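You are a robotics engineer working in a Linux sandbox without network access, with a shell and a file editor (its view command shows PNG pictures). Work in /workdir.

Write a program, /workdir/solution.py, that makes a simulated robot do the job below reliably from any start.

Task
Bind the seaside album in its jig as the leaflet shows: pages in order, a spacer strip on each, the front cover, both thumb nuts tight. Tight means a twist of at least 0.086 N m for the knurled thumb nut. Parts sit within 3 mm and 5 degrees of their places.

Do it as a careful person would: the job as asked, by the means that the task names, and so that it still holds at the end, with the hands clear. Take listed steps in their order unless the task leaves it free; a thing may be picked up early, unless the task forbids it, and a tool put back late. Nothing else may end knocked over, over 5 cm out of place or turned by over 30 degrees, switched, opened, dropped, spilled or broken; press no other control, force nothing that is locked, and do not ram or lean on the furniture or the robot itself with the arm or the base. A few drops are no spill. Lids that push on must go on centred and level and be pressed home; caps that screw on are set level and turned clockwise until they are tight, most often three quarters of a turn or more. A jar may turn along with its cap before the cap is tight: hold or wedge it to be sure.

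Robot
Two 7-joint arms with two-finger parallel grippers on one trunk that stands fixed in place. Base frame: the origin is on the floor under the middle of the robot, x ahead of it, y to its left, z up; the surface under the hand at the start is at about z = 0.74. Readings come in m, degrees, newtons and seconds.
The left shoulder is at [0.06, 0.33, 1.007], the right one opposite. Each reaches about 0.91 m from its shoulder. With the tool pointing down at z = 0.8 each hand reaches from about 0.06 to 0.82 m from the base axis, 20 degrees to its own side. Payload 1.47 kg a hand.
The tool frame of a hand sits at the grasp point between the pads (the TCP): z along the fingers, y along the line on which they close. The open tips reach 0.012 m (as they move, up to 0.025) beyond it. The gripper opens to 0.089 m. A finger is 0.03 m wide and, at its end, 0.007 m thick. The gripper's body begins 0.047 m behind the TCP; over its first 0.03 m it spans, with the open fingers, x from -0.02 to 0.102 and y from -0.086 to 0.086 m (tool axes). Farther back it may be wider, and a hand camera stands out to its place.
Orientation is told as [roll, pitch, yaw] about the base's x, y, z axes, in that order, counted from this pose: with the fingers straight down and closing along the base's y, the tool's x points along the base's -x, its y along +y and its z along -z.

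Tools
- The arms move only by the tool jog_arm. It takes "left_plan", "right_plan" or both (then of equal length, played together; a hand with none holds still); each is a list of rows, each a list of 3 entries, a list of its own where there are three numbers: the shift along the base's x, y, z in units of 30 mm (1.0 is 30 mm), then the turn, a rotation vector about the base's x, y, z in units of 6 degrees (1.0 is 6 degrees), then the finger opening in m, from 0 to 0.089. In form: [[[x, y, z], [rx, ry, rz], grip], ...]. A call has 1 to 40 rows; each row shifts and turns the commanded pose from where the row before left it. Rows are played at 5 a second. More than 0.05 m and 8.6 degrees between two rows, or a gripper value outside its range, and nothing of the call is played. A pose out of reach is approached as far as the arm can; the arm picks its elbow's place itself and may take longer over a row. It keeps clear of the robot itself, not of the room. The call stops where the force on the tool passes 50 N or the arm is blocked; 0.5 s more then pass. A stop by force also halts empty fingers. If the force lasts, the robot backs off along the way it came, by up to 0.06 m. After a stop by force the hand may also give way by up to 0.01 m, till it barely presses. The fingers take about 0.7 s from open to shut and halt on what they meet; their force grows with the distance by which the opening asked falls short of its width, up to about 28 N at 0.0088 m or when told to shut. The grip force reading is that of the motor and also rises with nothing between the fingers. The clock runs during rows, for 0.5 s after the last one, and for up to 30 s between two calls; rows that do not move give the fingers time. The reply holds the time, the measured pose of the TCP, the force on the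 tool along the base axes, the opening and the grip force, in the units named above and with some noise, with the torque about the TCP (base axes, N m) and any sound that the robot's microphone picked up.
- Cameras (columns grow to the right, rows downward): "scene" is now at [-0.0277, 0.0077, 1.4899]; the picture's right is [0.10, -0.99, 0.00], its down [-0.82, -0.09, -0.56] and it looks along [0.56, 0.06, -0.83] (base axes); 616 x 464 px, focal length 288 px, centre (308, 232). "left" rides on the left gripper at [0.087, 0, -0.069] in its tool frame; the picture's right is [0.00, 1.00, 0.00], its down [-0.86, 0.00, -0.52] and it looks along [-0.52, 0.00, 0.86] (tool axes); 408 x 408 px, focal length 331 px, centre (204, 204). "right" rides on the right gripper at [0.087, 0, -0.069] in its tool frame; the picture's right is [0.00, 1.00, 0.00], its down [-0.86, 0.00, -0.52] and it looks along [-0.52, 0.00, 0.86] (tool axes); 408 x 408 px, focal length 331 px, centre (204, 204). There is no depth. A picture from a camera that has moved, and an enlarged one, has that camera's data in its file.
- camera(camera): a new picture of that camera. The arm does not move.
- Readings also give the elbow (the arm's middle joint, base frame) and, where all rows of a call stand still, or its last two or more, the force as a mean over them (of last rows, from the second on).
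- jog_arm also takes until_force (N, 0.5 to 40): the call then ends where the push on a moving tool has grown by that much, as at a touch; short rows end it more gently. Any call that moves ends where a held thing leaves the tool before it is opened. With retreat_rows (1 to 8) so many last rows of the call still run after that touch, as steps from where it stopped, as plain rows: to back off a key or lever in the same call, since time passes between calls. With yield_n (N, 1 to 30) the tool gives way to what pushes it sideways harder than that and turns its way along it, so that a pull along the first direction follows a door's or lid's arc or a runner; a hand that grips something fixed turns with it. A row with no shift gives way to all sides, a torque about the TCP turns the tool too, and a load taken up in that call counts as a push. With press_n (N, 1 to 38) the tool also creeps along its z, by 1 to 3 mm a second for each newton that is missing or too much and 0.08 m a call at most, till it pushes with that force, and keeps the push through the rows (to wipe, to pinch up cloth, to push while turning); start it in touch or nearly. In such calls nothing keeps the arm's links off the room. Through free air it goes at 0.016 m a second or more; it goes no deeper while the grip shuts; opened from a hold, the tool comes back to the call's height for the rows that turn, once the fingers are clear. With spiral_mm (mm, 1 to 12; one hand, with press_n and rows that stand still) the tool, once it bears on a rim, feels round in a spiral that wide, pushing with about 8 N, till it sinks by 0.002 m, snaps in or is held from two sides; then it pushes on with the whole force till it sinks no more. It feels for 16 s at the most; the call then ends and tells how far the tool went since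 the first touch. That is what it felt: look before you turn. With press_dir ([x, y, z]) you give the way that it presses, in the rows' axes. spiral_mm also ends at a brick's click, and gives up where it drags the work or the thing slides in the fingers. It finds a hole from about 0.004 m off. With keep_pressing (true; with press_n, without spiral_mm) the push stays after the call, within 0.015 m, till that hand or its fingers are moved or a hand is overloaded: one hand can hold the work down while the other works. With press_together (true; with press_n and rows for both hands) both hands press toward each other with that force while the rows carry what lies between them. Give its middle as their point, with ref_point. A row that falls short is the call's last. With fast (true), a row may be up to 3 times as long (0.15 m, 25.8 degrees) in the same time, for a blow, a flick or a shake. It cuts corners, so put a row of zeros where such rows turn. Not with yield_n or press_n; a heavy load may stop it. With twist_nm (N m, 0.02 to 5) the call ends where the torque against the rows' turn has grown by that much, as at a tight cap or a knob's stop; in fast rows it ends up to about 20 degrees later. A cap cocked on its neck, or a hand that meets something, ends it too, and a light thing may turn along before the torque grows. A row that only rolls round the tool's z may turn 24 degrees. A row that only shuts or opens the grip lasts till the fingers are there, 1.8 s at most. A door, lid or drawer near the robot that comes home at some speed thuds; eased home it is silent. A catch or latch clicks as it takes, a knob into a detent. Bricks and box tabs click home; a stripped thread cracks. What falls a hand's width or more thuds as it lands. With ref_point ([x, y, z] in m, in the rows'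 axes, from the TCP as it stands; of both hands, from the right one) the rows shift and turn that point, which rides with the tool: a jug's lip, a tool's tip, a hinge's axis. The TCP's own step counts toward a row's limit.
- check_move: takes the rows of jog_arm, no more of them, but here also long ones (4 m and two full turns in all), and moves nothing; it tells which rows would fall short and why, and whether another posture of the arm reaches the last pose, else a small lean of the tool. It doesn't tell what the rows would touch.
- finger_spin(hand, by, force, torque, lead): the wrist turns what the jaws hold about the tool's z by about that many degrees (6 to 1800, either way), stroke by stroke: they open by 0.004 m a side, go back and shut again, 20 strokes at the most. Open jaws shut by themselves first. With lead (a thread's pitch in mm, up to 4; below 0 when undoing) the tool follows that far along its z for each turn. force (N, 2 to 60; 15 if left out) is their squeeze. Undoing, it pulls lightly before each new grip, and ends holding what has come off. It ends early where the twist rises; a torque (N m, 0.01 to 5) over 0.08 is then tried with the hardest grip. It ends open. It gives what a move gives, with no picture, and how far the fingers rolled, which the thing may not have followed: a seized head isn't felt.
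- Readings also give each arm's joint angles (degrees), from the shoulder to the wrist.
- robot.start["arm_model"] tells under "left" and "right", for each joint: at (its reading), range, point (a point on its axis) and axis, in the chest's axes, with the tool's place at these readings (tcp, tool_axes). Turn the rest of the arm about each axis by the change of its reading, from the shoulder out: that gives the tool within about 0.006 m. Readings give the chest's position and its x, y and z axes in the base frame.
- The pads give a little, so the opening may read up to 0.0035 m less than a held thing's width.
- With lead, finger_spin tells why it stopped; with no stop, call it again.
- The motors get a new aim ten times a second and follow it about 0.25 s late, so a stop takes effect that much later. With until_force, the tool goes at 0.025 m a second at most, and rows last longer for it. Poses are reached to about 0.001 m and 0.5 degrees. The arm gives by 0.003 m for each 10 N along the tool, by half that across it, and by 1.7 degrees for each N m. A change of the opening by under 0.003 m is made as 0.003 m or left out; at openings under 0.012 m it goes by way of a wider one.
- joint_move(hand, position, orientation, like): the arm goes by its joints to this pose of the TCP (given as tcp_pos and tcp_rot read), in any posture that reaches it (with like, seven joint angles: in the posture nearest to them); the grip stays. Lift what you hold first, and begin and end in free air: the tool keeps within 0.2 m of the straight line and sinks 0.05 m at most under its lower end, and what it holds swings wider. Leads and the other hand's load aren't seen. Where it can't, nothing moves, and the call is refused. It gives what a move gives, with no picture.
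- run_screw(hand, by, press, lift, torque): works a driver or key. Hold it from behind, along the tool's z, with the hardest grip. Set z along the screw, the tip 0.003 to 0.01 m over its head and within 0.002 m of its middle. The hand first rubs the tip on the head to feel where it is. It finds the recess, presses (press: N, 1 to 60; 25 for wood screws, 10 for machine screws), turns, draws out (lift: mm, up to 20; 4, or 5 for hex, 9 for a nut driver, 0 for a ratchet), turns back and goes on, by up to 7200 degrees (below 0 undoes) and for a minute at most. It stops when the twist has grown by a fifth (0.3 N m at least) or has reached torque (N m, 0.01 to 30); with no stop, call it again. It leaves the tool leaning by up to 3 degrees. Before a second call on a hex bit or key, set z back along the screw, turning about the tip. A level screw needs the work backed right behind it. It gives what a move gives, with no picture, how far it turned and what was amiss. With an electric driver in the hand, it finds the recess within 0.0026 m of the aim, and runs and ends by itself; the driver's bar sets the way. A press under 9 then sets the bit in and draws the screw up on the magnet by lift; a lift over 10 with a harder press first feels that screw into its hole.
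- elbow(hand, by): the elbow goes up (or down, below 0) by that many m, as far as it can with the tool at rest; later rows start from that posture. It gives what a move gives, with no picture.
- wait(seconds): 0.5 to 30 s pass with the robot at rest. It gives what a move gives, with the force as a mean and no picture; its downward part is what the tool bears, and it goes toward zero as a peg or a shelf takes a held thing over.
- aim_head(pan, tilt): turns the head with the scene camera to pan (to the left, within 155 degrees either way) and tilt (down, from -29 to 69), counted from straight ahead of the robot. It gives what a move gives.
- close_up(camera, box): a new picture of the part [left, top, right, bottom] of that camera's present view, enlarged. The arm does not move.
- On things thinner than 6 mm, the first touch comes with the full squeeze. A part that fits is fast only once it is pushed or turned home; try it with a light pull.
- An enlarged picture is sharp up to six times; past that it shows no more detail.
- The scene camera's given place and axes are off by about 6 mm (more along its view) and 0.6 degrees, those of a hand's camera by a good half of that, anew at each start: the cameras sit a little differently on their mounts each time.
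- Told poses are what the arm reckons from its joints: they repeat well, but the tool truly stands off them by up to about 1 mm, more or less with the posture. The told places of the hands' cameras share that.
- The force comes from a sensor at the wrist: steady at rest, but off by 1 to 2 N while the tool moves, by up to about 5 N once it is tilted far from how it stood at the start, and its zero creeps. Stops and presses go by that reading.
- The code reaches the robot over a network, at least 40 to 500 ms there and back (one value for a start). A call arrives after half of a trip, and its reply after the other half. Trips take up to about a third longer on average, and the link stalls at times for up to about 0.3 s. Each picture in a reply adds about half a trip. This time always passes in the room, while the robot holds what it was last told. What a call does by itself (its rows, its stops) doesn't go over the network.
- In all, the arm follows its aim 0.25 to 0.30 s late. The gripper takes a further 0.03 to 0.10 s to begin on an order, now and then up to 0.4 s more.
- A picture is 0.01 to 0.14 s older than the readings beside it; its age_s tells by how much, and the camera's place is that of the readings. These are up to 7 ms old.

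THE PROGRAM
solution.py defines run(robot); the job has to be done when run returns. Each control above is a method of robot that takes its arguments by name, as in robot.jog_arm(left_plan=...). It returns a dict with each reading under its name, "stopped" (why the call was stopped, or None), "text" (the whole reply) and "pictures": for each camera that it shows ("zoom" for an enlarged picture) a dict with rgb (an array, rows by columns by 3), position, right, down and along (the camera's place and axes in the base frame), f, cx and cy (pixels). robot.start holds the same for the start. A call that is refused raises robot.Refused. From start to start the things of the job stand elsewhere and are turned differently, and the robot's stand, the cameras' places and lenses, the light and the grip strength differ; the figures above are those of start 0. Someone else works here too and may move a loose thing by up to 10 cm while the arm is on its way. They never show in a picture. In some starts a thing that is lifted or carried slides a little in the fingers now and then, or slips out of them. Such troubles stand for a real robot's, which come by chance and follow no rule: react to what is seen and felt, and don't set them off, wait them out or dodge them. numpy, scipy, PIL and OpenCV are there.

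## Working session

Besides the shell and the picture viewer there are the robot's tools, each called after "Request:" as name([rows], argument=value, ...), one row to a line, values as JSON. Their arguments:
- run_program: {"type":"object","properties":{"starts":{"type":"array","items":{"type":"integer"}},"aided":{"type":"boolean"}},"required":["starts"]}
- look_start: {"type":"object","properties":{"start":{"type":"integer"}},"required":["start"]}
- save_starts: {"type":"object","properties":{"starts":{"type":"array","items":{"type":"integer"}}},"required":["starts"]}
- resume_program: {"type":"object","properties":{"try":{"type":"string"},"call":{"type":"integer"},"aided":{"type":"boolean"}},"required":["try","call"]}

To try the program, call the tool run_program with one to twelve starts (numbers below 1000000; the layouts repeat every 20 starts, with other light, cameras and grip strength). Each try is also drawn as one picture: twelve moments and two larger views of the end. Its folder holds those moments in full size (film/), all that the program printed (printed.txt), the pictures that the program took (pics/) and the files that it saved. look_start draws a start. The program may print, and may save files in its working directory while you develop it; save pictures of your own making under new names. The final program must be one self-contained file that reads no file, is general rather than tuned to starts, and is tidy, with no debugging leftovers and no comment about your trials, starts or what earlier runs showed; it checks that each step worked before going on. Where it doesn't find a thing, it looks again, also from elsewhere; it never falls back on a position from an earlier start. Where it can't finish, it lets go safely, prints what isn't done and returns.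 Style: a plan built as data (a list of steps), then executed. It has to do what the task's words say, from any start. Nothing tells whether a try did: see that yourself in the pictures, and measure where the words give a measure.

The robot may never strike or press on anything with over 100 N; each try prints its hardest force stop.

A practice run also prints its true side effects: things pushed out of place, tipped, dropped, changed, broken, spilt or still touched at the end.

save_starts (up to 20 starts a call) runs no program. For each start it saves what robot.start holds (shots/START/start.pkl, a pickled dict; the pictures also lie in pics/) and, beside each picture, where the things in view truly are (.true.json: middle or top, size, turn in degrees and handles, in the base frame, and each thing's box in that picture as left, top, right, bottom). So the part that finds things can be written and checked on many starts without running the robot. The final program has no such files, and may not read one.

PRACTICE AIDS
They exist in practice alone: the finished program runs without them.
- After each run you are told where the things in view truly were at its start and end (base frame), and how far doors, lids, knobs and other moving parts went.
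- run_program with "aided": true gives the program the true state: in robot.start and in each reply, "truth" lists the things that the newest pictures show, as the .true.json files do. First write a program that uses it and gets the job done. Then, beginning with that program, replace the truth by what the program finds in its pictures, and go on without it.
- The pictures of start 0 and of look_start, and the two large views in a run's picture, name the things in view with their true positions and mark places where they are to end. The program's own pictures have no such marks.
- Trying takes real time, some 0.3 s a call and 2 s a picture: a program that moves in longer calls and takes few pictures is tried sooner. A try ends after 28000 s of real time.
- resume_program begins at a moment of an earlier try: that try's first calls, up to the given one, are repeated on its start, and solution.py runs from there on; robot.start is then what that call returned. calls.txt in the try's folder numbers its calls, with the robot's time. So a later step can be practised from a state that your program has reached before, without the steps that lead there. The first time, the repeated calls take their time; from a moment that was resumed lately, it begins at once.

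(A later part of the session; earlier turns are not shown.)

View /workdir/view/scenes0.png

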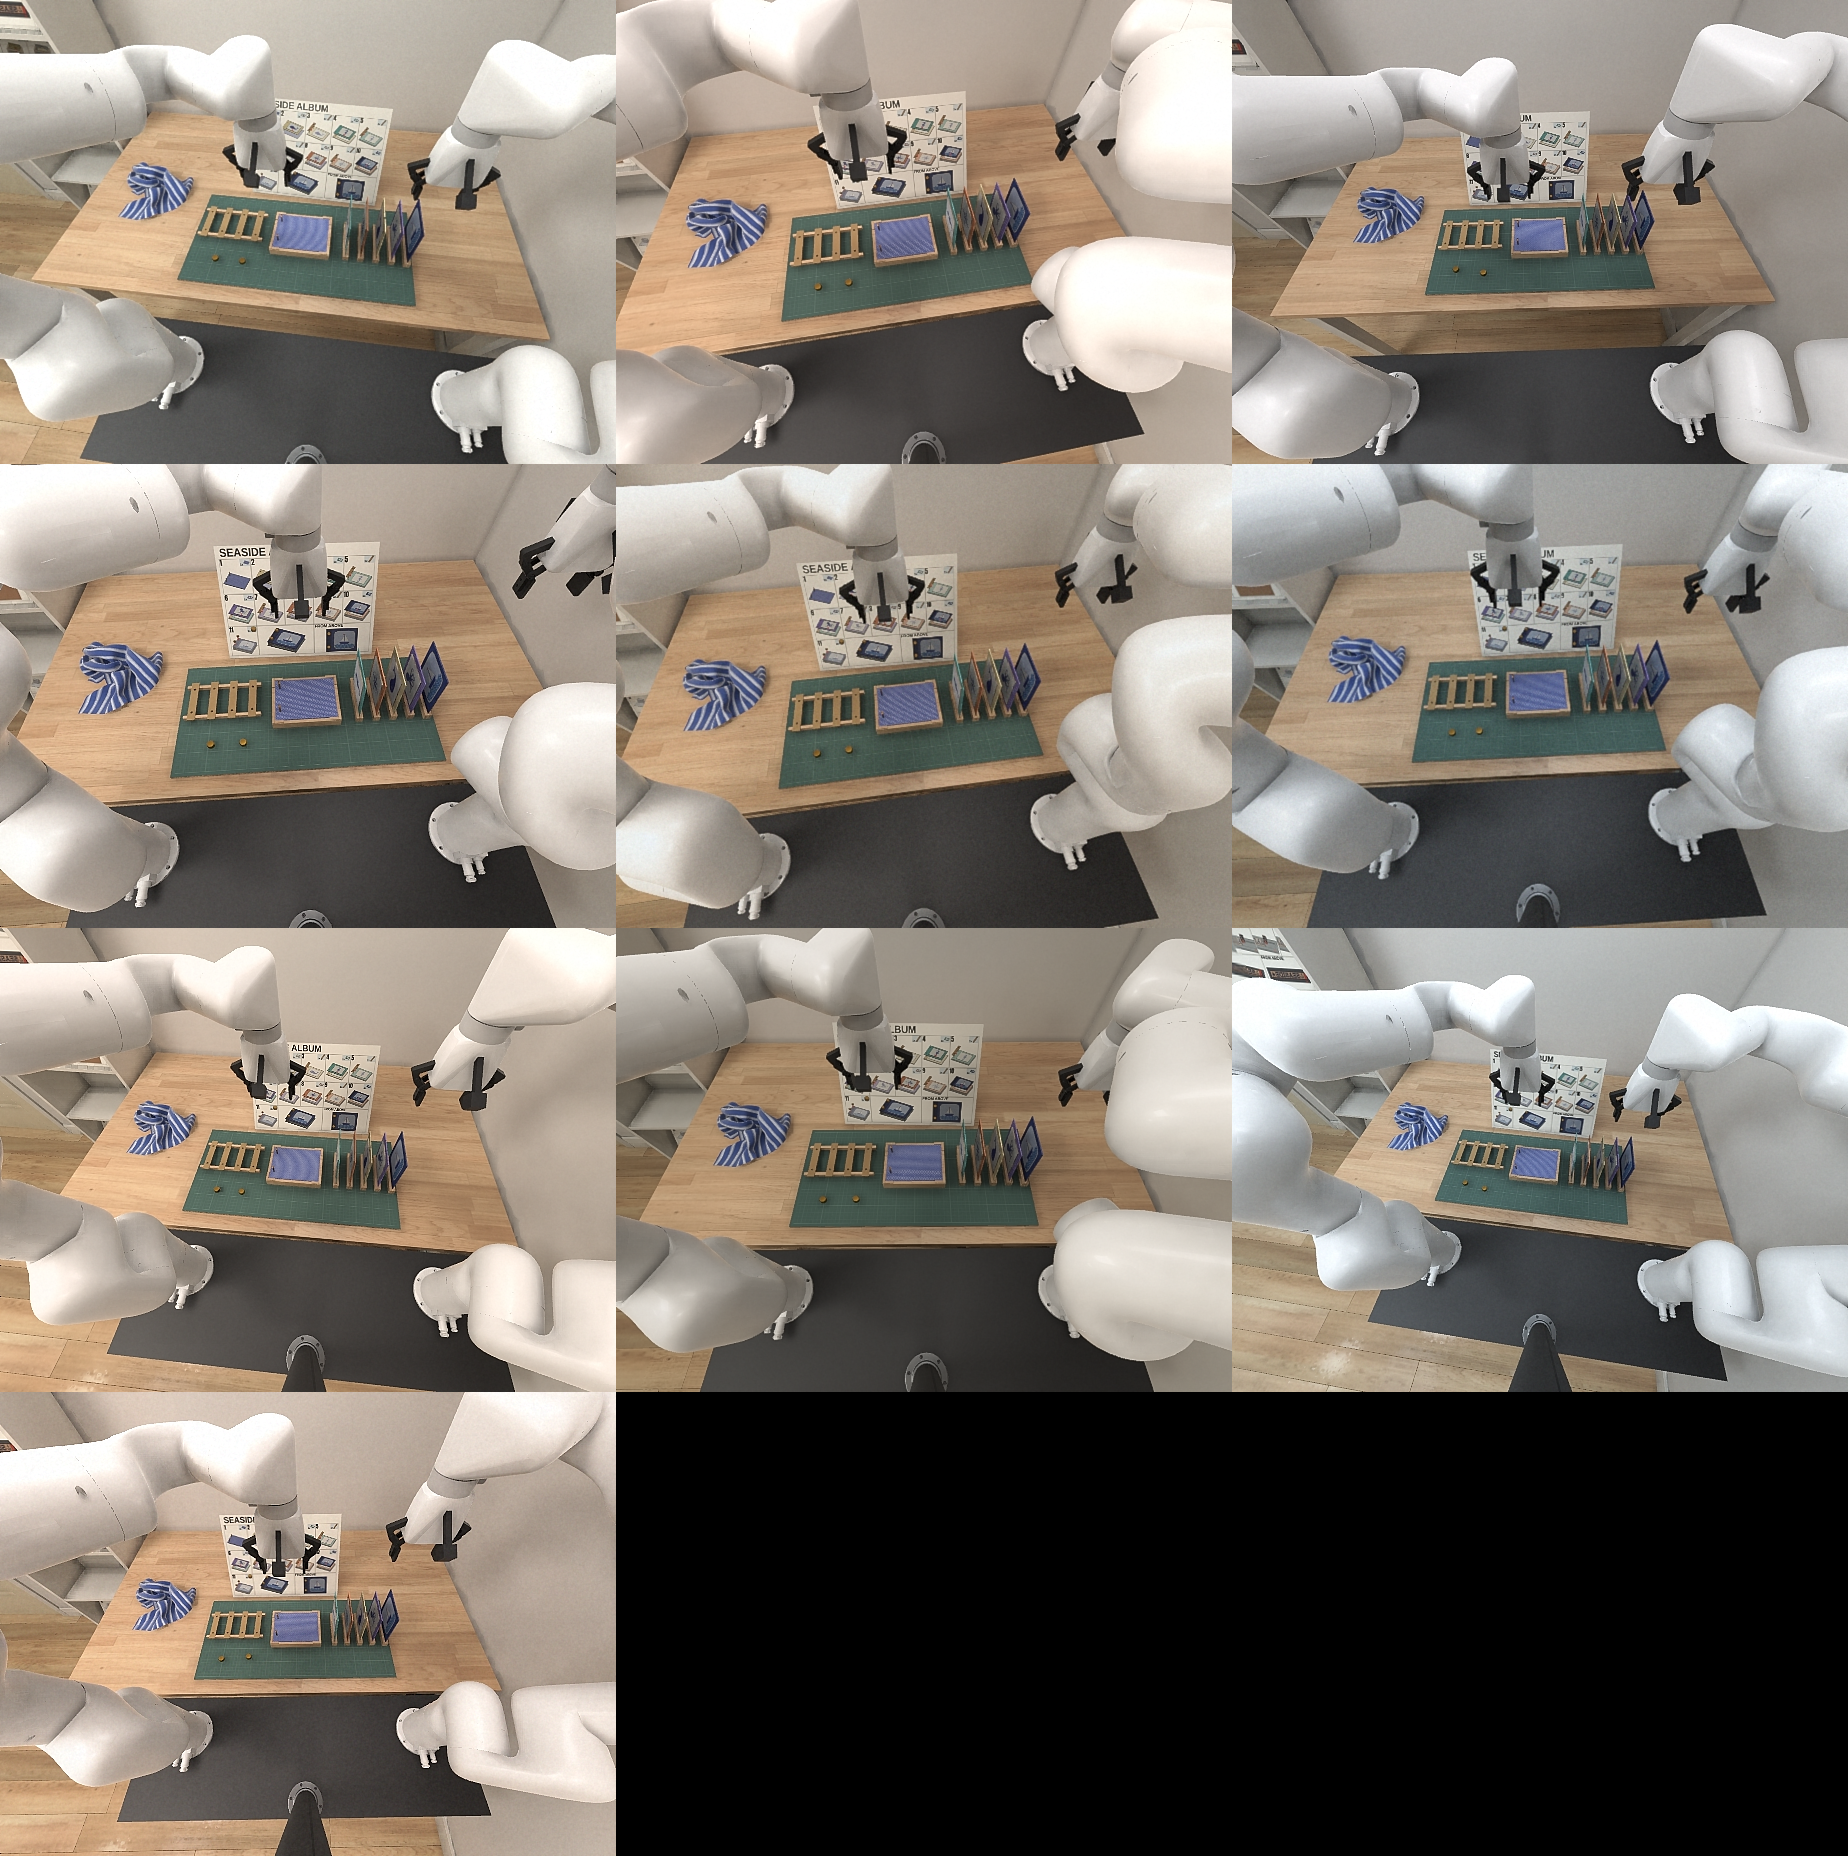

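View /workdir/view/scenes1.png

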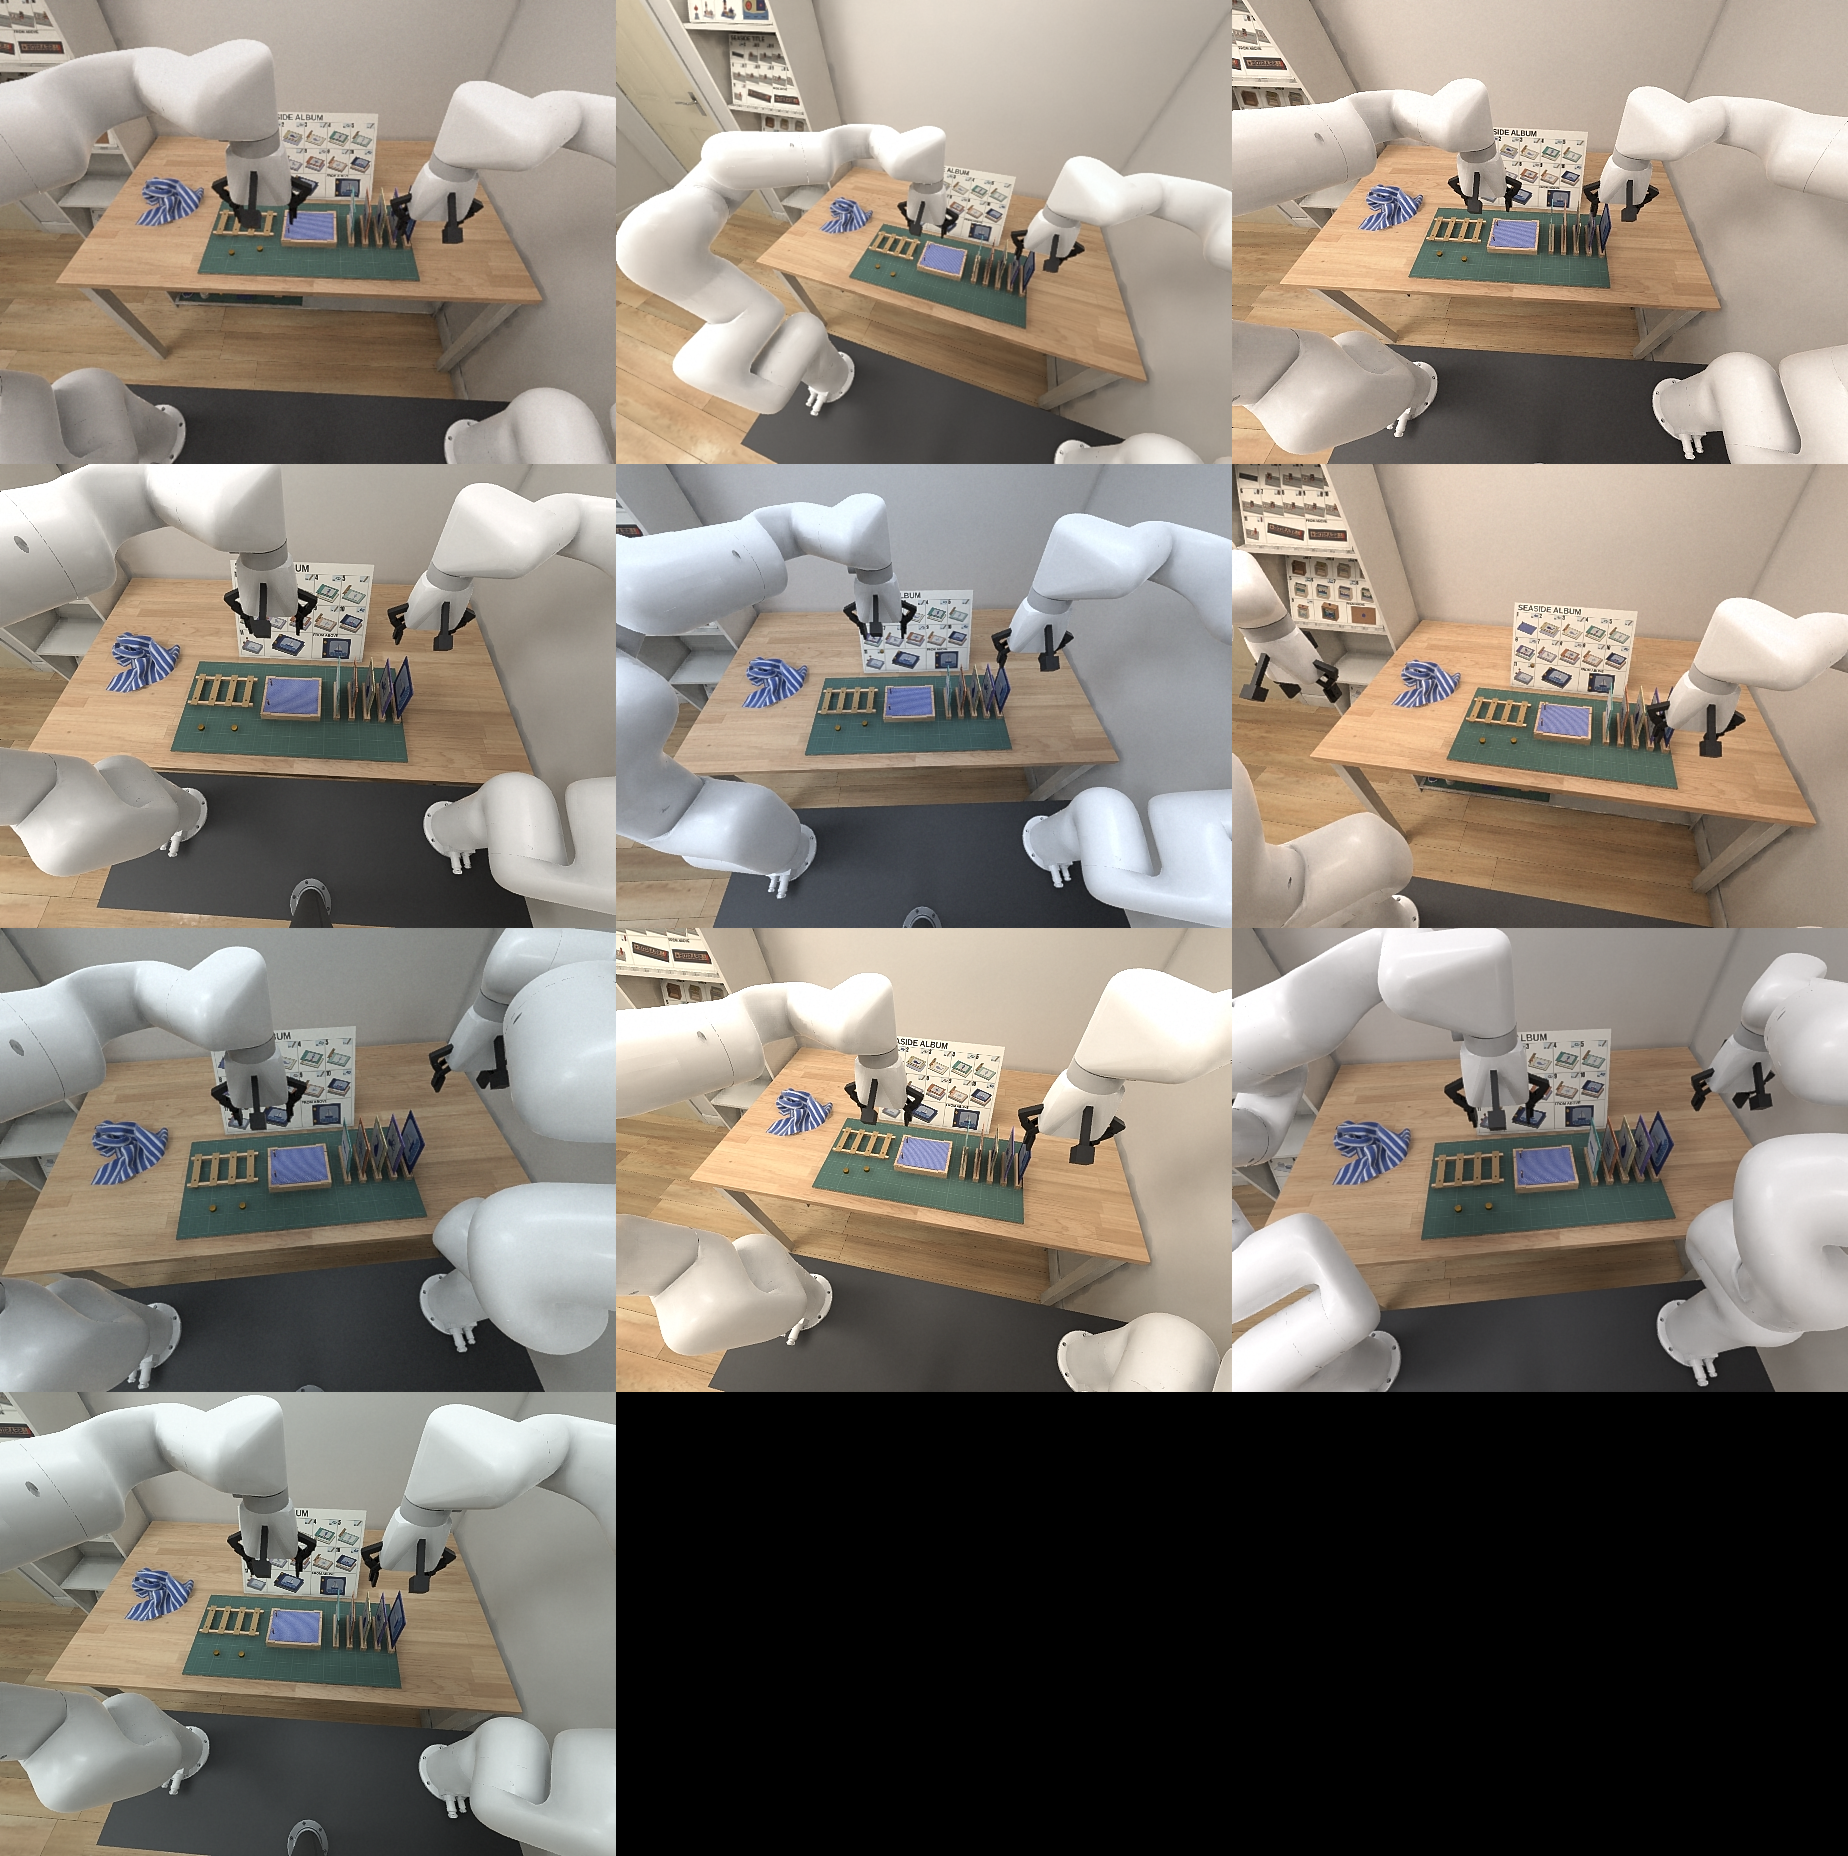

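```bash
cd /workdir; cat > solution.py <<'EOF'
import numpy as np
from scipy.spatial.transform import Rotation as Rot
R0=np.array([[-1,0,0],[0,1,0],[0,0,-1.]])
def run(robot):
    s=robot.start
    def go(hand,p,rpy,cur):
        p0=np.array(cur[hand+'_tcp_pos']); r0=Rot.from_euler('xyz',cur[hand+'_tcp_rot'],degrees=True)
        r1=Rot.from_euler('xyz',rpy,degrees=True)
        d=np.array(p)-p0; rv=(r1*r0.inv()).as_rotvec(degrees=True)
        n=int(max(np.linalg.norm(d)/0.04,np.linalg.norm(rv)/8,1))+1
        r=robot.jog_arm(**{hand+'_plan':[[list(d/n/0.03),list(rv/n/6),0.089]]*n})
        print(r['text'], list(r['pictures']))
        return r
    r=go('left',[0.40,0.40,1.05],[0,0,0],s)
    r=go('right',[0.40,-0.40,1.05],[0,0,0],r)
    z=robot.close_up(camera='scene',box=[240,90,400,210]); print(z['text'], {k:v for k,v in z['pictures']['zoom'].items() if k!='rgb'}, z['pictures']['zoom']['rgb'].shape)
    z=robot.close_up(camera='scene',box=[250,100,330,160])
    z=robot.close_up(camera='scene',box=[320,100,400,160])
    z=robot.close_up(camera='scene',box=[250,140,330,210])
    z=robot.close_up(camera='scene',box=[320,140,400,210])
    z=robot.close_up(camera='scene',box=[335,180,435,275])
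    z=robot.close_up(camera='scene',box=[260,200,345,270])
    z=robot.close_up(camera='scene',box=[190,195,280,275])
    r=go('left',[0.47,0.10,0.90],[0,0,0],r)
    z=robot.close_up(camera='left',box=[204,0,408,204]); print(z['text'], {k:v for k,v in z['pictures']['zoom'].items() if k!='rgb'}, z['pictures']['zoom']['rgb'].shape)
    r=go('left',[0.47,0.28,0.90],[0,0,0],r)
    r=go('left',[0.345,0.28,0.83],[0,0,0],r)
    r=go('left',[0.40,0.40,1.05],[0,0,0],r)
    r=go('right',[0.45,-0.15,1.0],[0,0,0],r)
    r=go('right',[0.45,-0.35,1.0],[40,0,0],r)
    print(robot.check_move(right_plan=[[[0,10,-5],[8.3,0,0],0.02]])['text'])
EOF
```

```text
(no output)
```

Request:
run_program(starts=[0], aided=true)

```text
start 0: the program ran to its end; ended at 20 s after 18 calls; force stops 0; side effects: none; picture: runs/002_start0/film.png
truly, at the start (base frame, m): whale album page middle [0.45, -0.14, 0.825], turned 90.0 degrees; spacer strip middle [0.47, 0.22, 0.762], turned -90.0 degrees; seahorse album page middle [0.45, -0.052, 0.825], turned 90.0 degrees; spacer strip middle [0.47, 0.272, 0.762], turned -90.0 degrees; octopus album page middle [0.45, -0.184, 0.825], turned 90.0 degrees; spacer strip middle [0.47, 0.324, 0.762], turned -90.0 degrees; compass album page middle [0.45, -0.096, 0.825], turned 90.0 degrees; spacer strip middle [0.47, 0.376, 0.762], turned -90.0 degrees; album front cover middle [0.45, -0.231, 0.828], turned -3.0 degrees; knurled thumb nut middle [0.345, 0.24, 0.755], turned 90.0 degrees; knurled thumb nut middle [0.345, 0.32, 0.755], turned 90.0 degrees; album back cover middle [0.45, 0.08, 0.792], turned -90.0 degrees; album project board middle [0.43, 0.08, 0.76], turned -90.0 degrees; album leaflet middle [0.711, 0.062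, 0.873], turned -92.0 degrees
truly, at the end (base frame, m): whale album page middle [0.45, -0.14, 0.825], turned 90.0 degrees; spacer strip middle [0.47, 0.22, 0.762], turned -90.0 degrees; seahorse album page middle [0.45, -0.052, 0.825], turned 90.0 degrees; spacer strip middle [0.47, 0.272, 0.762], turned -90.0 degrees; octopus album page middle [0.45, -0.184, 0.825], turned 90.0 degrees; spacer strip middle [0.47, 0.324, 0.762], turned -90.0 degrees; compass album page middle [0.45, -0.096, 0.825], turned 90.0 degrees; spacer strip middle [0.47, 0.376, 0.762], turned -90.0 degrees; album front cover middle [0.45, -0.231, 0.828], turned -3.0 degrees; knurled thumb nut middle [0.345, 0.24, 0.755], turned 90.0 degrees; knurled thumb nut middle [0.345, 0.32, 0.755], turned 90.0 degrees; album back cover middle [0.45, 0.08, 0.792], turned -90.0 degrees; album project board middle [0.43, 0.08, 0.76], turned -90.0 degrees; cotton cloth middle [0.598, 0.619, 0.759], its own corners [[0.669, 0.731, 0.755], [0.573, 0.695, 0.741], [0.464, 0.687, 0.741], [0.644, 0.513, 0.741]], 31% lying open; album leaflet middle [0.711, 0.062, 0.873], turned -92.0 degrees
s: [0.406, -0.2415, 1.0405]
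right_tcp_rot: [-0.2, -0.2, 0.1]
right_wrist_force: [0.0, 0.0, -0.2]
right_ft_torque: [0.0, 0.01, 0.0]
right_gripper_width: 0.0887
right_grasp_force: 0.1
right_joint angles: [72.6, -36.5, -44.1, 126.7, -25.0, 82.1, -141.8]
right_elbow: [0.052, -0.4781, 1.2649]
left joints allow a turn about the tool's z of: [60.0, -360.0]
chest position: [0.0, -0.0001, 1.007]
chest axes: [[1.0, 0.0, 0.0], [0.0, 1.0, 0.0], [0.0, 0.0, 1.0]]
head pan, tilt: [5.9, 55.7]
hardest press of base, trunk or arm so far: 37 N
stops so far: 1 []
time: 17.5
left_tcp_pos: [0.3985, 0.3997, 1.0495]
left_tcp_rot: [0.1, 0.0, -0.1]
left_wrist_force: [-0.2, 0.1, 0.3]
left_ft_torque: [-0.02, -0.03, 0.0]
left_gripper_width: 0.0887
left_grasp_force: 0.0
left_joint angles: [38.5, -35.2, -37.8, 127.3, -21.0, 82.3, -171.0]
left_elbow: [-0.0261, 0.4389, 1.27]
right_tcp_pos: [0.4504, -0.1503, 0.9999]
right_tcp_rot: [-0.4, 0.0, 0.1]
right_wrist_force: [0.1, 0.0, 0.1]
right_ft_torque: [-0.01, 0.0, -0.01]
right_gripper_width: 0.0887
right_grasp_force: 0.1
right_joint angles: [84.2, -15.5, -54.0, 120.5, -13.7, 69.5, -144.0]
right_elbow: [0.0968, -0.3822, 1.298]
right joints allow a turn about the tool's z of: [330.0, -70.0]
chest position: [0.0001, -0.0001, 1.007]
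chest axes: [[1.0, 0.0, -0.0001], [0.0, 1.0, 0.0], [0.0001, 0.0, 1.0]]
head pan, tilt: [5.9, 55.7]
hardest press of base, trunk or arm so far: 37 N
stops so far: 1 []
time: 19.6
left_tcp_pos: [0.3986, 0.3993, 1.05]
left_tcp_rot: [0.1, 0.0, -0.1]
left_wrist_force: [0.0, -0.6, -0.2]
left_ft_torque: [0.08, 0.0, 0.0]
left_gripper_width: 0.0887
left_grasp_force: 0.1
left_joint angles: [38.6, -35.1, -37.8, 127.2, -20.9, 82.4, -171.0]
left_elbow: [-0.0251, 0.439, 1.27]
right_tcp_pos: [0.4507, -0.2267, 0.9998]
right_tcp_rot: [15.4, -0.1, 0.2]
right_wrist_force: [0.5, 0.4, 0.6]
right_ft_torque: [-0.1, 0.08, 0.01]
right_gripper_width: 0.0887
right_grasp_force: 0.1
right_joint angles: [73.7, -32.4, -56.9, 129.3, -13.6, 64.7, -154.8]
right_elbow: [0.0651, -0.4699, 1.2701]
right joints allow a turn about the tool's z of: [350.0, -60.0]
the right forearm leant on something, up to 87 N
chest position: [0.0, -0.0002, 1.007]
chest axes: [[1.0, 0.0, 0.0], [0.0, 1.0, 0.0001], [0.0, -0.0001, 1.0]]
head pan, tilt: [5.9, 55.7]
hardest press of base, trunk or arm so far: 37 N
stops so far: 2
stopped in row 4 (right hand): the arm was blocked (forearm on something outside); the commanded pose is now the measured one []
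every row is in reach
```

```bash
cd /workdir; ls runs/002_start0 runs/002_start0/*/; cat runs/002_start0/calls.txt; head -150 runs/002_start0/printed.txt | cut -c1-300 | grep -v "ft_torque\|grasp_force\|chest\|head pan"
```

```text
runs/002_start0:
calls.txt
film
film.png
pics
printed.txt
solution.py

runs/002_start0/film/:
00_0s.png
01_0s.png
02_5s.png
03_5s.png
04_5s.png
05_11s.png
06_11s.png
07_16s.png
08_16s.png
09_16s.png
10_20s.png
11_20s.png

runs/002_start0/pics/:
000_left.json
000_left.png
000_right.json
000_right.png
000_scene.json
000_scene.png
003_zoom.json
003_zoom.png
004_zoom.json
004_zoom.png
005_zoom.json
005_zoom.png
006_zoom.json
006_zoom.png
007_zoom.json
007_zoom.png
008_zoom.json
008_zoom.png
009_zoom.json
009_zoom.png
010_zoom.json
010_zoom.png
013_zoom.json
013_zoom.png
1 2.0 s jog_arm
2 3.9 s jog_arm
3 4.0 s close_up
4 4.1 s close_up
5 4.3 s close_up
6 4.5 s close_up
7 4.6 s close_up
8 4.8 s close_up
9 4.9 s close_up
10 5.1 s close_up
11 8.4 s jog_arm
12 8.5 s close_up
13 11.1 s jog_arm
14 13.3 s jog_arm
15 16.2 s jog_arm
16 17.5 s jog_arm
17 19.6 s jog_arm
18 19.8 s check_move
time: 2.0
left_tcp_pos: [0.4001, 0.3998, 1.0508]
left_tcp_rot: [-0.2, -0.1, 0.1]
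left_wrist_force: [0.0, -0.2, 0.0]
left_gripper_width: 0.0887
left_joint angles: [31.9, -32.4, -33.5, 127.3, -17.3, 80.8, -174.4]
left_elbow: [-0.0269, 0.418, 1.2779]
right_tcp_pos: [0.4063, -0.2219, 1.0378]
right_tcp_rot: [-0.1, 0.0, 0.0]
right_wrist_force: [0.4, 0.1, 0.0]
right_gripper_width: 0.0887
right_joint angles: [78.1, -36.5, -46.4, 126.1, -25.8, 81.9, -138.2]
right_elbow: [0.0669, -0.4799, 1.264]
left joints allow a turn about the tool's z of: [60.0, -360.0]
time: 3.9
left_tcp_pos: [0.4002, 0.3994, 1.0506]
left_tcp_rot: [-0.1, -0.1, 0.2]
left_wrist_force: [-0.1, -0.1, -0.2]
left_gripper_width: 0.0887
left_joint angles: [31.9, -32.3, -33.4, 127.3, -17.3, 80.9, -174.3]
left_elbow: [-0.026, 0.418, 1.2781]
right_tcp_pos: [0.406, -0.2415, 1.0405]
right_tcp_rot: [-0.2, -0.2, 0.1]
right_wrist_force: [0.1, 0.0, -0.1]
right_gripper_width: 0.0887
right_joint angles: [72.6, -36.6, -44.1, 126.8, -25.0, 82.0, -141.7]
right_elbow: [0.052, -0.4791, 1.2651]
right joints allow a turn about the tool's z of: [350.0, -80.0]
the right forearm leant on something, up to 37 N
hardest press of base, trunk or arm so far: 37 N
stops so far: 1
stopped in row 3 (right hand): the arm was blocked (forearm on something outside); the commanded pose is now the measured one []
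3.85 times; it has an f, cx and cy of its own {'position': array([-0.0278,  0.0077,  1.4899]), 'right': array([ 0.1031, -0.9947,  0.    ]), 'down': array([-0.8218, -0.0852, -0.5634]), 'along': array([ 0.5604,  0.0581, -0.8262]), 'f': 1109.2, 'cx': 261.8, 'cy': 547.7, 'age_s': 0.042} (464, 616, 3)
time: 8.4
left_tcp_pos: [0.4707, 0.1002, 0.9003]
left_tcp_rot: [-0.1, -0.1, 0.2]
left_wrist_force: [-0.5, 0.1, 0.1]
left_gripper_width: 0.0887
left_joint angles: [51.7, 4.9, -22.9, 123.1, 2.5, 52.3, -152.5]
left_elbow: [0.1221, 0.2851, 1.2951]
right_tcp_pos: [0.406, -0.2414, 1.0405]
right_tcp_rot: [-0.2, -0.2, 0.1]
right_wrist_force: [0.0, -0.3, -0.2]
right_gripper_width: 0.0887
right_joint angles: [72.6, -36.5, -44.1, 126.7, -25.0, 82.1, -141.7]
right_elbow: [0.052, -0.4791, 1.2651]
left joints allow a turn about the tool's z of: [20.0, -330.0]
hardest press of base, trunk or arm so far: 37 N
stops so far: 1 []
2.00 times; it has an f, cx and cy of its own {'position': array([0.3847, 0.1009, 0.9695]), 'right': array([-0.0043,  1.    , -0.0038]), 'down': array([0.8558, 0.0057, 0.5174]), 'along': array([ 0.5174, -0.0011, -0.8558]), 'f': 661.2, 'cx': 0.0, 'cy': 408.0, 'age_s': 0.042} (408, 408, 3)
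time: 11.1
left_tcp_pos: [0.4708, 0.279, 0.8998]
left_tcp_rot: [0.0, -0.1, -0.1]
left_wrist_force: [-0.1, -0.4, -0.3]
left_gripper_width: 0.0887
left_joint angles: [39.4, -6.7, -31.8, 135.0, -4.6, 50.7, -169.4]
left_elbow: [0.0861, 0.3452, 1.3031]
right_tcp_pos: [0.406, -0.2415, 1.0405]
right_tcp_rot: [-0.2, -0.2, 0.1]
right_wrist_force: [-0.1, 0.0, 0.1]
right_gripper_width: 0.0887
right_joint angles: [72.6, -36.5, -44.1, 126.7, -25.0, 82.1, -141.7]
right_elbow: [0.052, -0.4791, 1.2651]
left joints allow a turn about the tool's z of: [50.0, -340.0]
hardest press of base, trunk or arm so far: 37 N
stops so far: 1 []
time: 13.3
left_tcp_pos: [0.3452, 0.2812, 0.83]
left_tcp_rot: [0.0, -0.1, 0.0]
left_wrist_force: [0.1, -0.1, -0.2]
left_gripper_width: 0.0887
left_joint angles: [33.9, -23.7, -27.0, 163.1, -16.7, 39.4, -158.1]
left_elbow: [0.0109, 0.392, 1.294]
right_tcp_pos: [0.406, -0.2415, 1.0405]
right_tcp_rot: [-0.2, -0.2, 0.1]
right_wrist_force: [-0.2, -0.1, 0.0]
right_gripper_width: 0.0887
right_joint angles: [72.6, -36.5, -44.1, 126.7, -25.0, 82.1, -141.7]
right_elbow: [0.052, -0.4791, 1.2651]
left joints allow a turn about the tool's z of: [50.0, -360.0]
hardest press of base, trunk or arm so far: 37 N
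stops so far: 1 []
time: 16.2
left_tcp_pos: [0.3985, 0.3998, 1.0496]
left_tcp_rot: [0.1, 0.0, -0.1]
left_wrist_force: [0.1, 0.0, -0.3]
left_gripper_width: 0.0887
left_joint angles: [38.5, -35.2, -37.8, 127.3, -20.9, 82.4, -171.1]
left_elbow: [-0.0249, 0.4389, 1.2701]
right_tcp_pos: [0.406, -0.2415, 1.0405]
right_tcp_rot: [-0.2, -0.2, 0.1]
right_wrist_force: [0.0, 0.0, -0.2]
right_gripper_width: 0.0887
right_joint angles: [72.6, -36.5, -44.1, 126.7, -25.0, 82.1, -141.8]
right_elbow: [0.052, -0.4781, 1.2649]
left joints allow a turn about the tool's z of: [60.0, -360.0]
hardest press of base, trunk or arm so far: 37 N
stops so far: 1 []
time: 17.5
left_tcp_pos: [0.3985, 0.3997, 1.0495]
left_tcp_rot: [0.1, 0.0, -0.1]
left_wrist_force: [-0.2, 0.1, 0.3]
left_gripper_width: 0.0887
left_joint angles: [38.5, -35.2, -37.8, 127.3, -21.0, 82.3, -171.0]
left_elbow: [-0.0261, 0.4389, 1.27]
right_tcp_pos: [0.4504, -0.1503, 0.9999]
```

View /workdir/runs/002_start0/film.png

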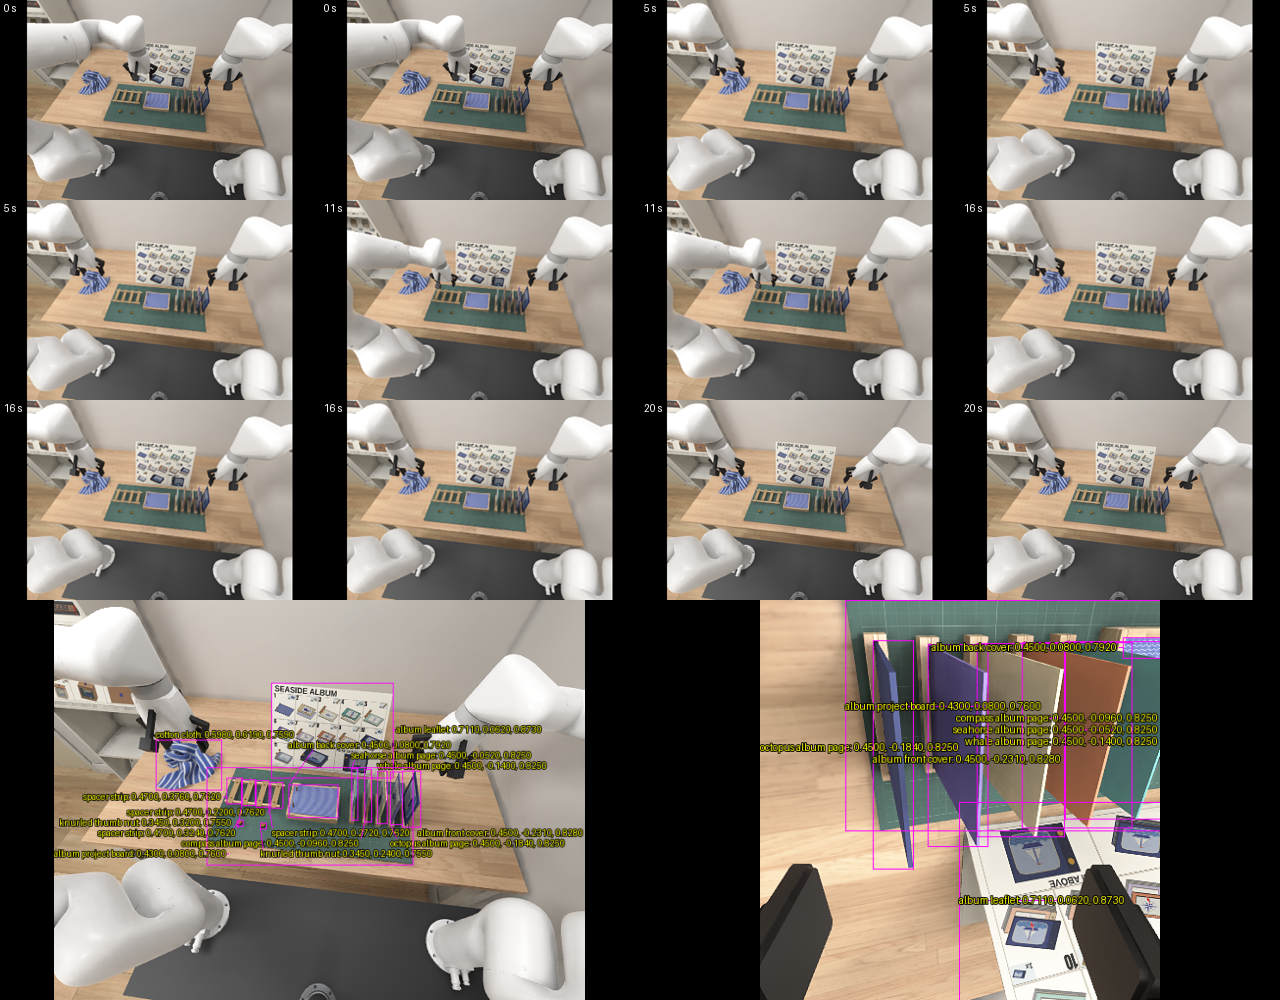

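```bash
cd /workdir; python3 -c "
from PIL import Image
import numpy as np
ims=[Image.open(f'runs/002_start0/pics/{i:03d}_zoom.png') for i in range(3,11)]
print([i.size for i in ims])
def mont(ims,n,name):
    W=max(i.size[0] for i in ims);H=max(i.size[1] for i in ims)
    M=Image.new('RGB',(W*n,H*((len(ims)+n-1)//n)))
    for k,i in enumerate(ims): M.paste(i,(k%n*W,k//n*H))
    M.save(name)
mont(ims[1:5],2,'view/a.png')
mont(ims[5:]+[Image.open('runs/002_start0/pics/013_zoom.png')],2,'view/b.png')
"
```

```text
[(616, 464), (616, 464), (616, 464), (616, 464), (616, 464), (616, 464), (616, 464), (616, 464)]
```

View /workdir/view/a.png

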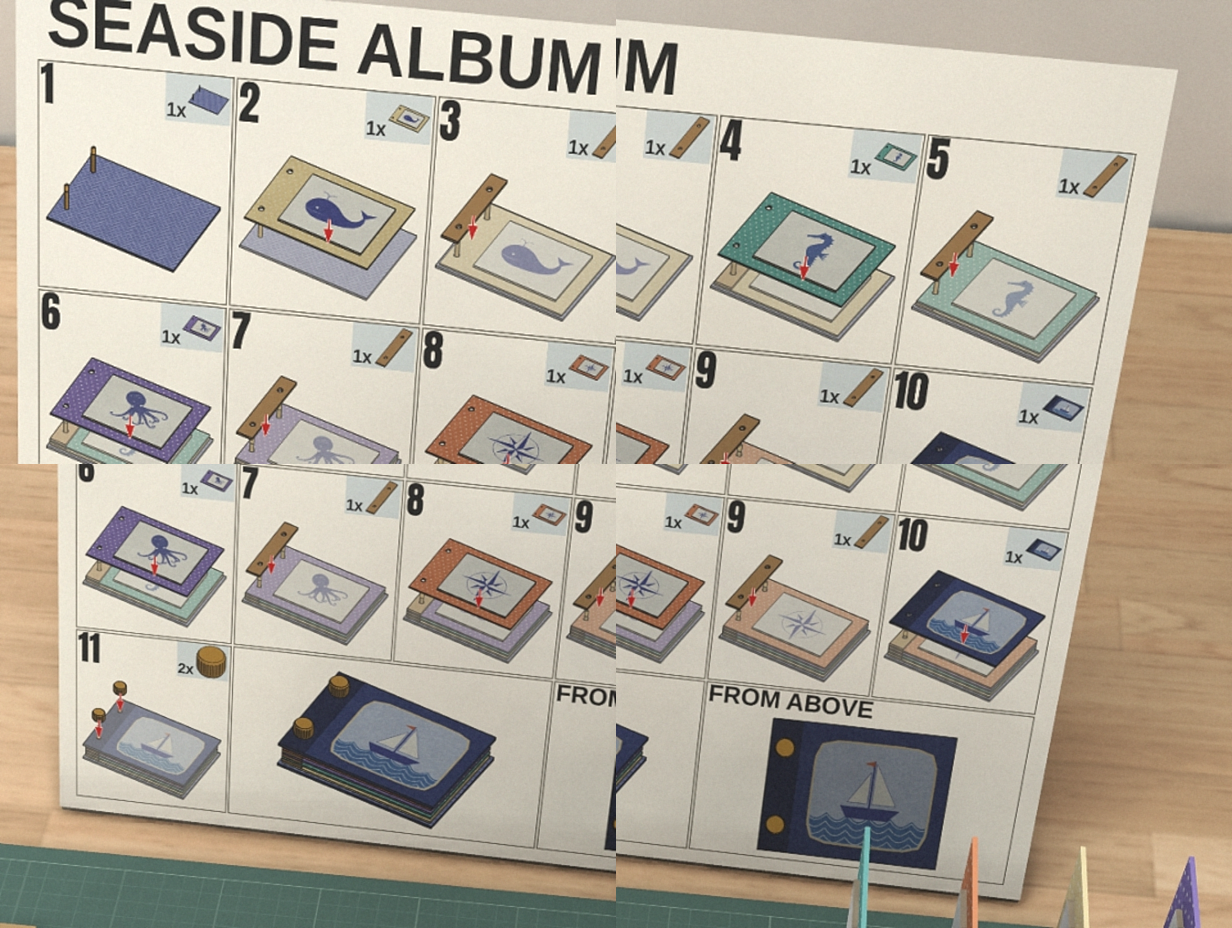

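View /workdir/view/b.png

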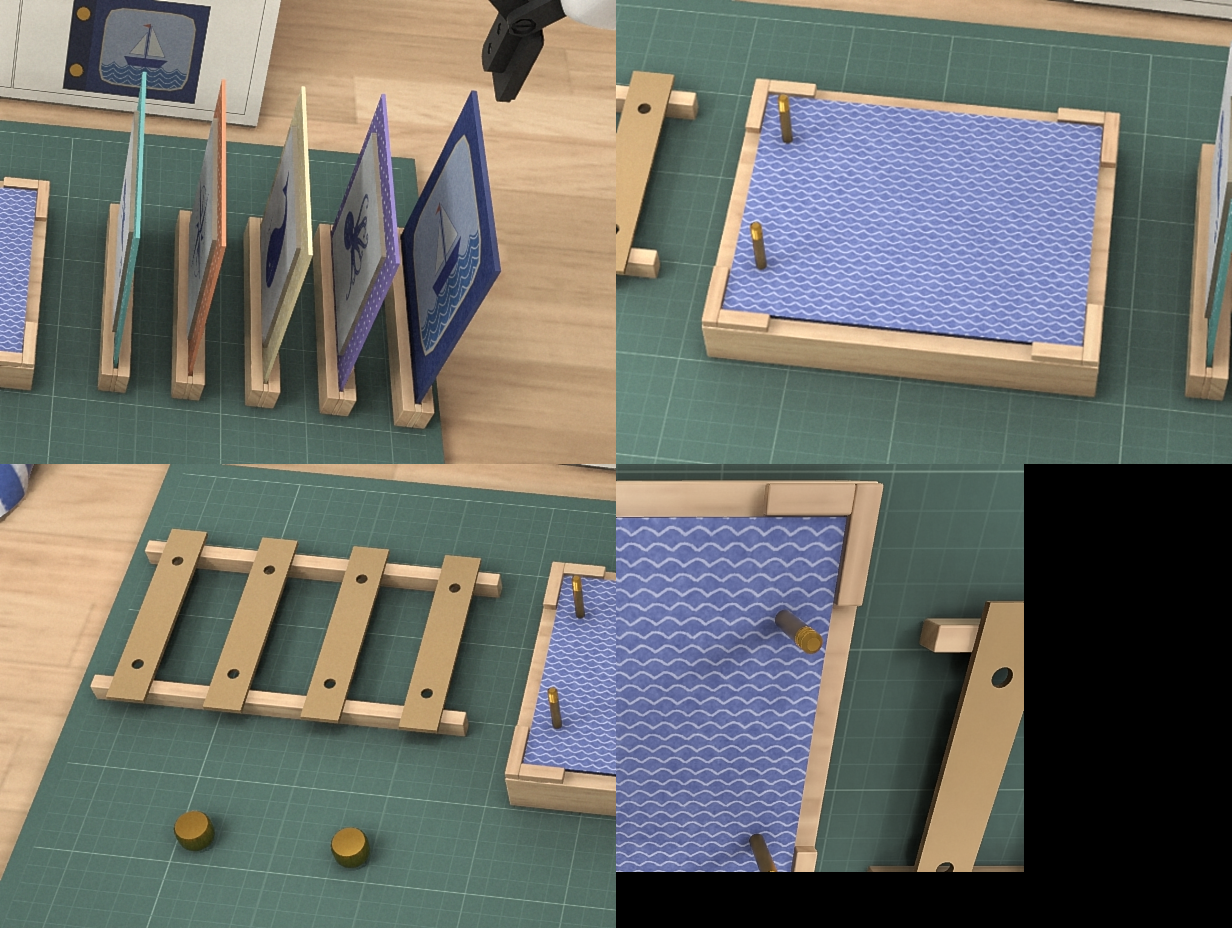

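```bash
mkdir -p /workdir/dev; cd /workdir/dev; cat > util.py <<'EOF'
import json, pickle, numpy as np, cv2
from PIL import Image, ImageDraw
def loadpic(path):
    path=path.replace('.png','').replace('.json','')
    p=json.load(open(path+'.json'))
    for k in ('position','right','down','along'): p[k]=np.array(p[k])
    p['rgb']=np.array(Image.open(path+'.png').convert('RGB'))
    return p
def start(i): return pickle.load(open(f'/workdir/shots/{i}/start.pkl','rb'))
def truth(i):
    th={}
    for c in ['scene','left','right']:
        for t in json.load(open(f'/workdir/shots/{i}/pics/000_{c}.true.json'))['things']:
            th[(t['name'],tuple(t['centre']))]=t
    return list(th.values())
def jig(i): return np.array([t for t in truth(i) if t['name']=='album back cover'][0]['centre'][:2])
def ray(p,u,v): return p['along']+(u-p['cx'])/p['f']*p['right']+(v-p['cy'])/p['f']*p['down']
def onz(p,u,v,z):
    d=ray(p,u,v); return p['position']+d*(z-p['position'][2])/d[2]
def proj(p,X):
    d=np.asarray(X,float)-p['position']; w=d@p['along']
    return np.stack([p['cx']+p['f']*(d@p['right'])/w,p['cy']+p['f']*(d@p['down'])/w],-1)
def ortho(p,z,x0,x1,y0,y1,res):
    xs=np.arange(x1,x0,-res); ys=np.arange(y1,y0,-res)
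    X,Y=np.meshgrid(xs,ys,indexing='ij')
    uv=proj(p,np.stack([X,Y,np.full_like(X,z)],-1)).astype(np.float32)-0.5
    return cv2.remap(p['rgb'],uv[...,0],uv[...,1],cv2.INTER_LINEAR)
def mont(ims,n,name,scale=1):
    ims=[Image.fromarray(i) if isinstance(i,np.ndarray) else (Image.open(i) if isinstance(i,str) else i) for i in ims]
    if scale!=1: ims=[i.resize((int(i.size[0]*scale),int(i.size[1]*scale)),Image.LANCZOS) for i in ims]
    W=max(i.size[0] for i in ims);H=max(i.size[1] for i in ims)
    M=Image.new('RGB',(W*n,H*((len(ims)+n-1)//n)))
    for k,i in enumerate(ims): M.paste(i,(k%n*W,k//n*H))
    M.save(name)
EOF
python3 -c "
from util import *
ims=[]
for i in [0,10,11,12]:
    p=start(i)['pictures']['scene']; j=jig(i)
    im=ortho(p,0.74,-0.2,1.3,-0.9,0.9,0.0025)
    for y in np.arange(-0.9,0.9,0.1):
        c=int((0.9-y)/0.0025); cv2.line(im,(c,0),(c,600),(255,0,0) if abs(y)<1e-6 else (0,0,0),1)
    for x in np.arange(-0.2,1.3,0.1):
        r=int((1.3-x)/0.0025); cv2.line(im,(0,r),(720,r),(255,0,0) if abs(x)<1e-6 else (0,0,0),1)
    ims.append(im); print(i,j)
mont(ims,2,'../view/a.png')
"
```

```text
0 [0.45 0.08]
10 [0.65 0.03]
11 [0.55 0.13]
12 [0.55 0.13]
```

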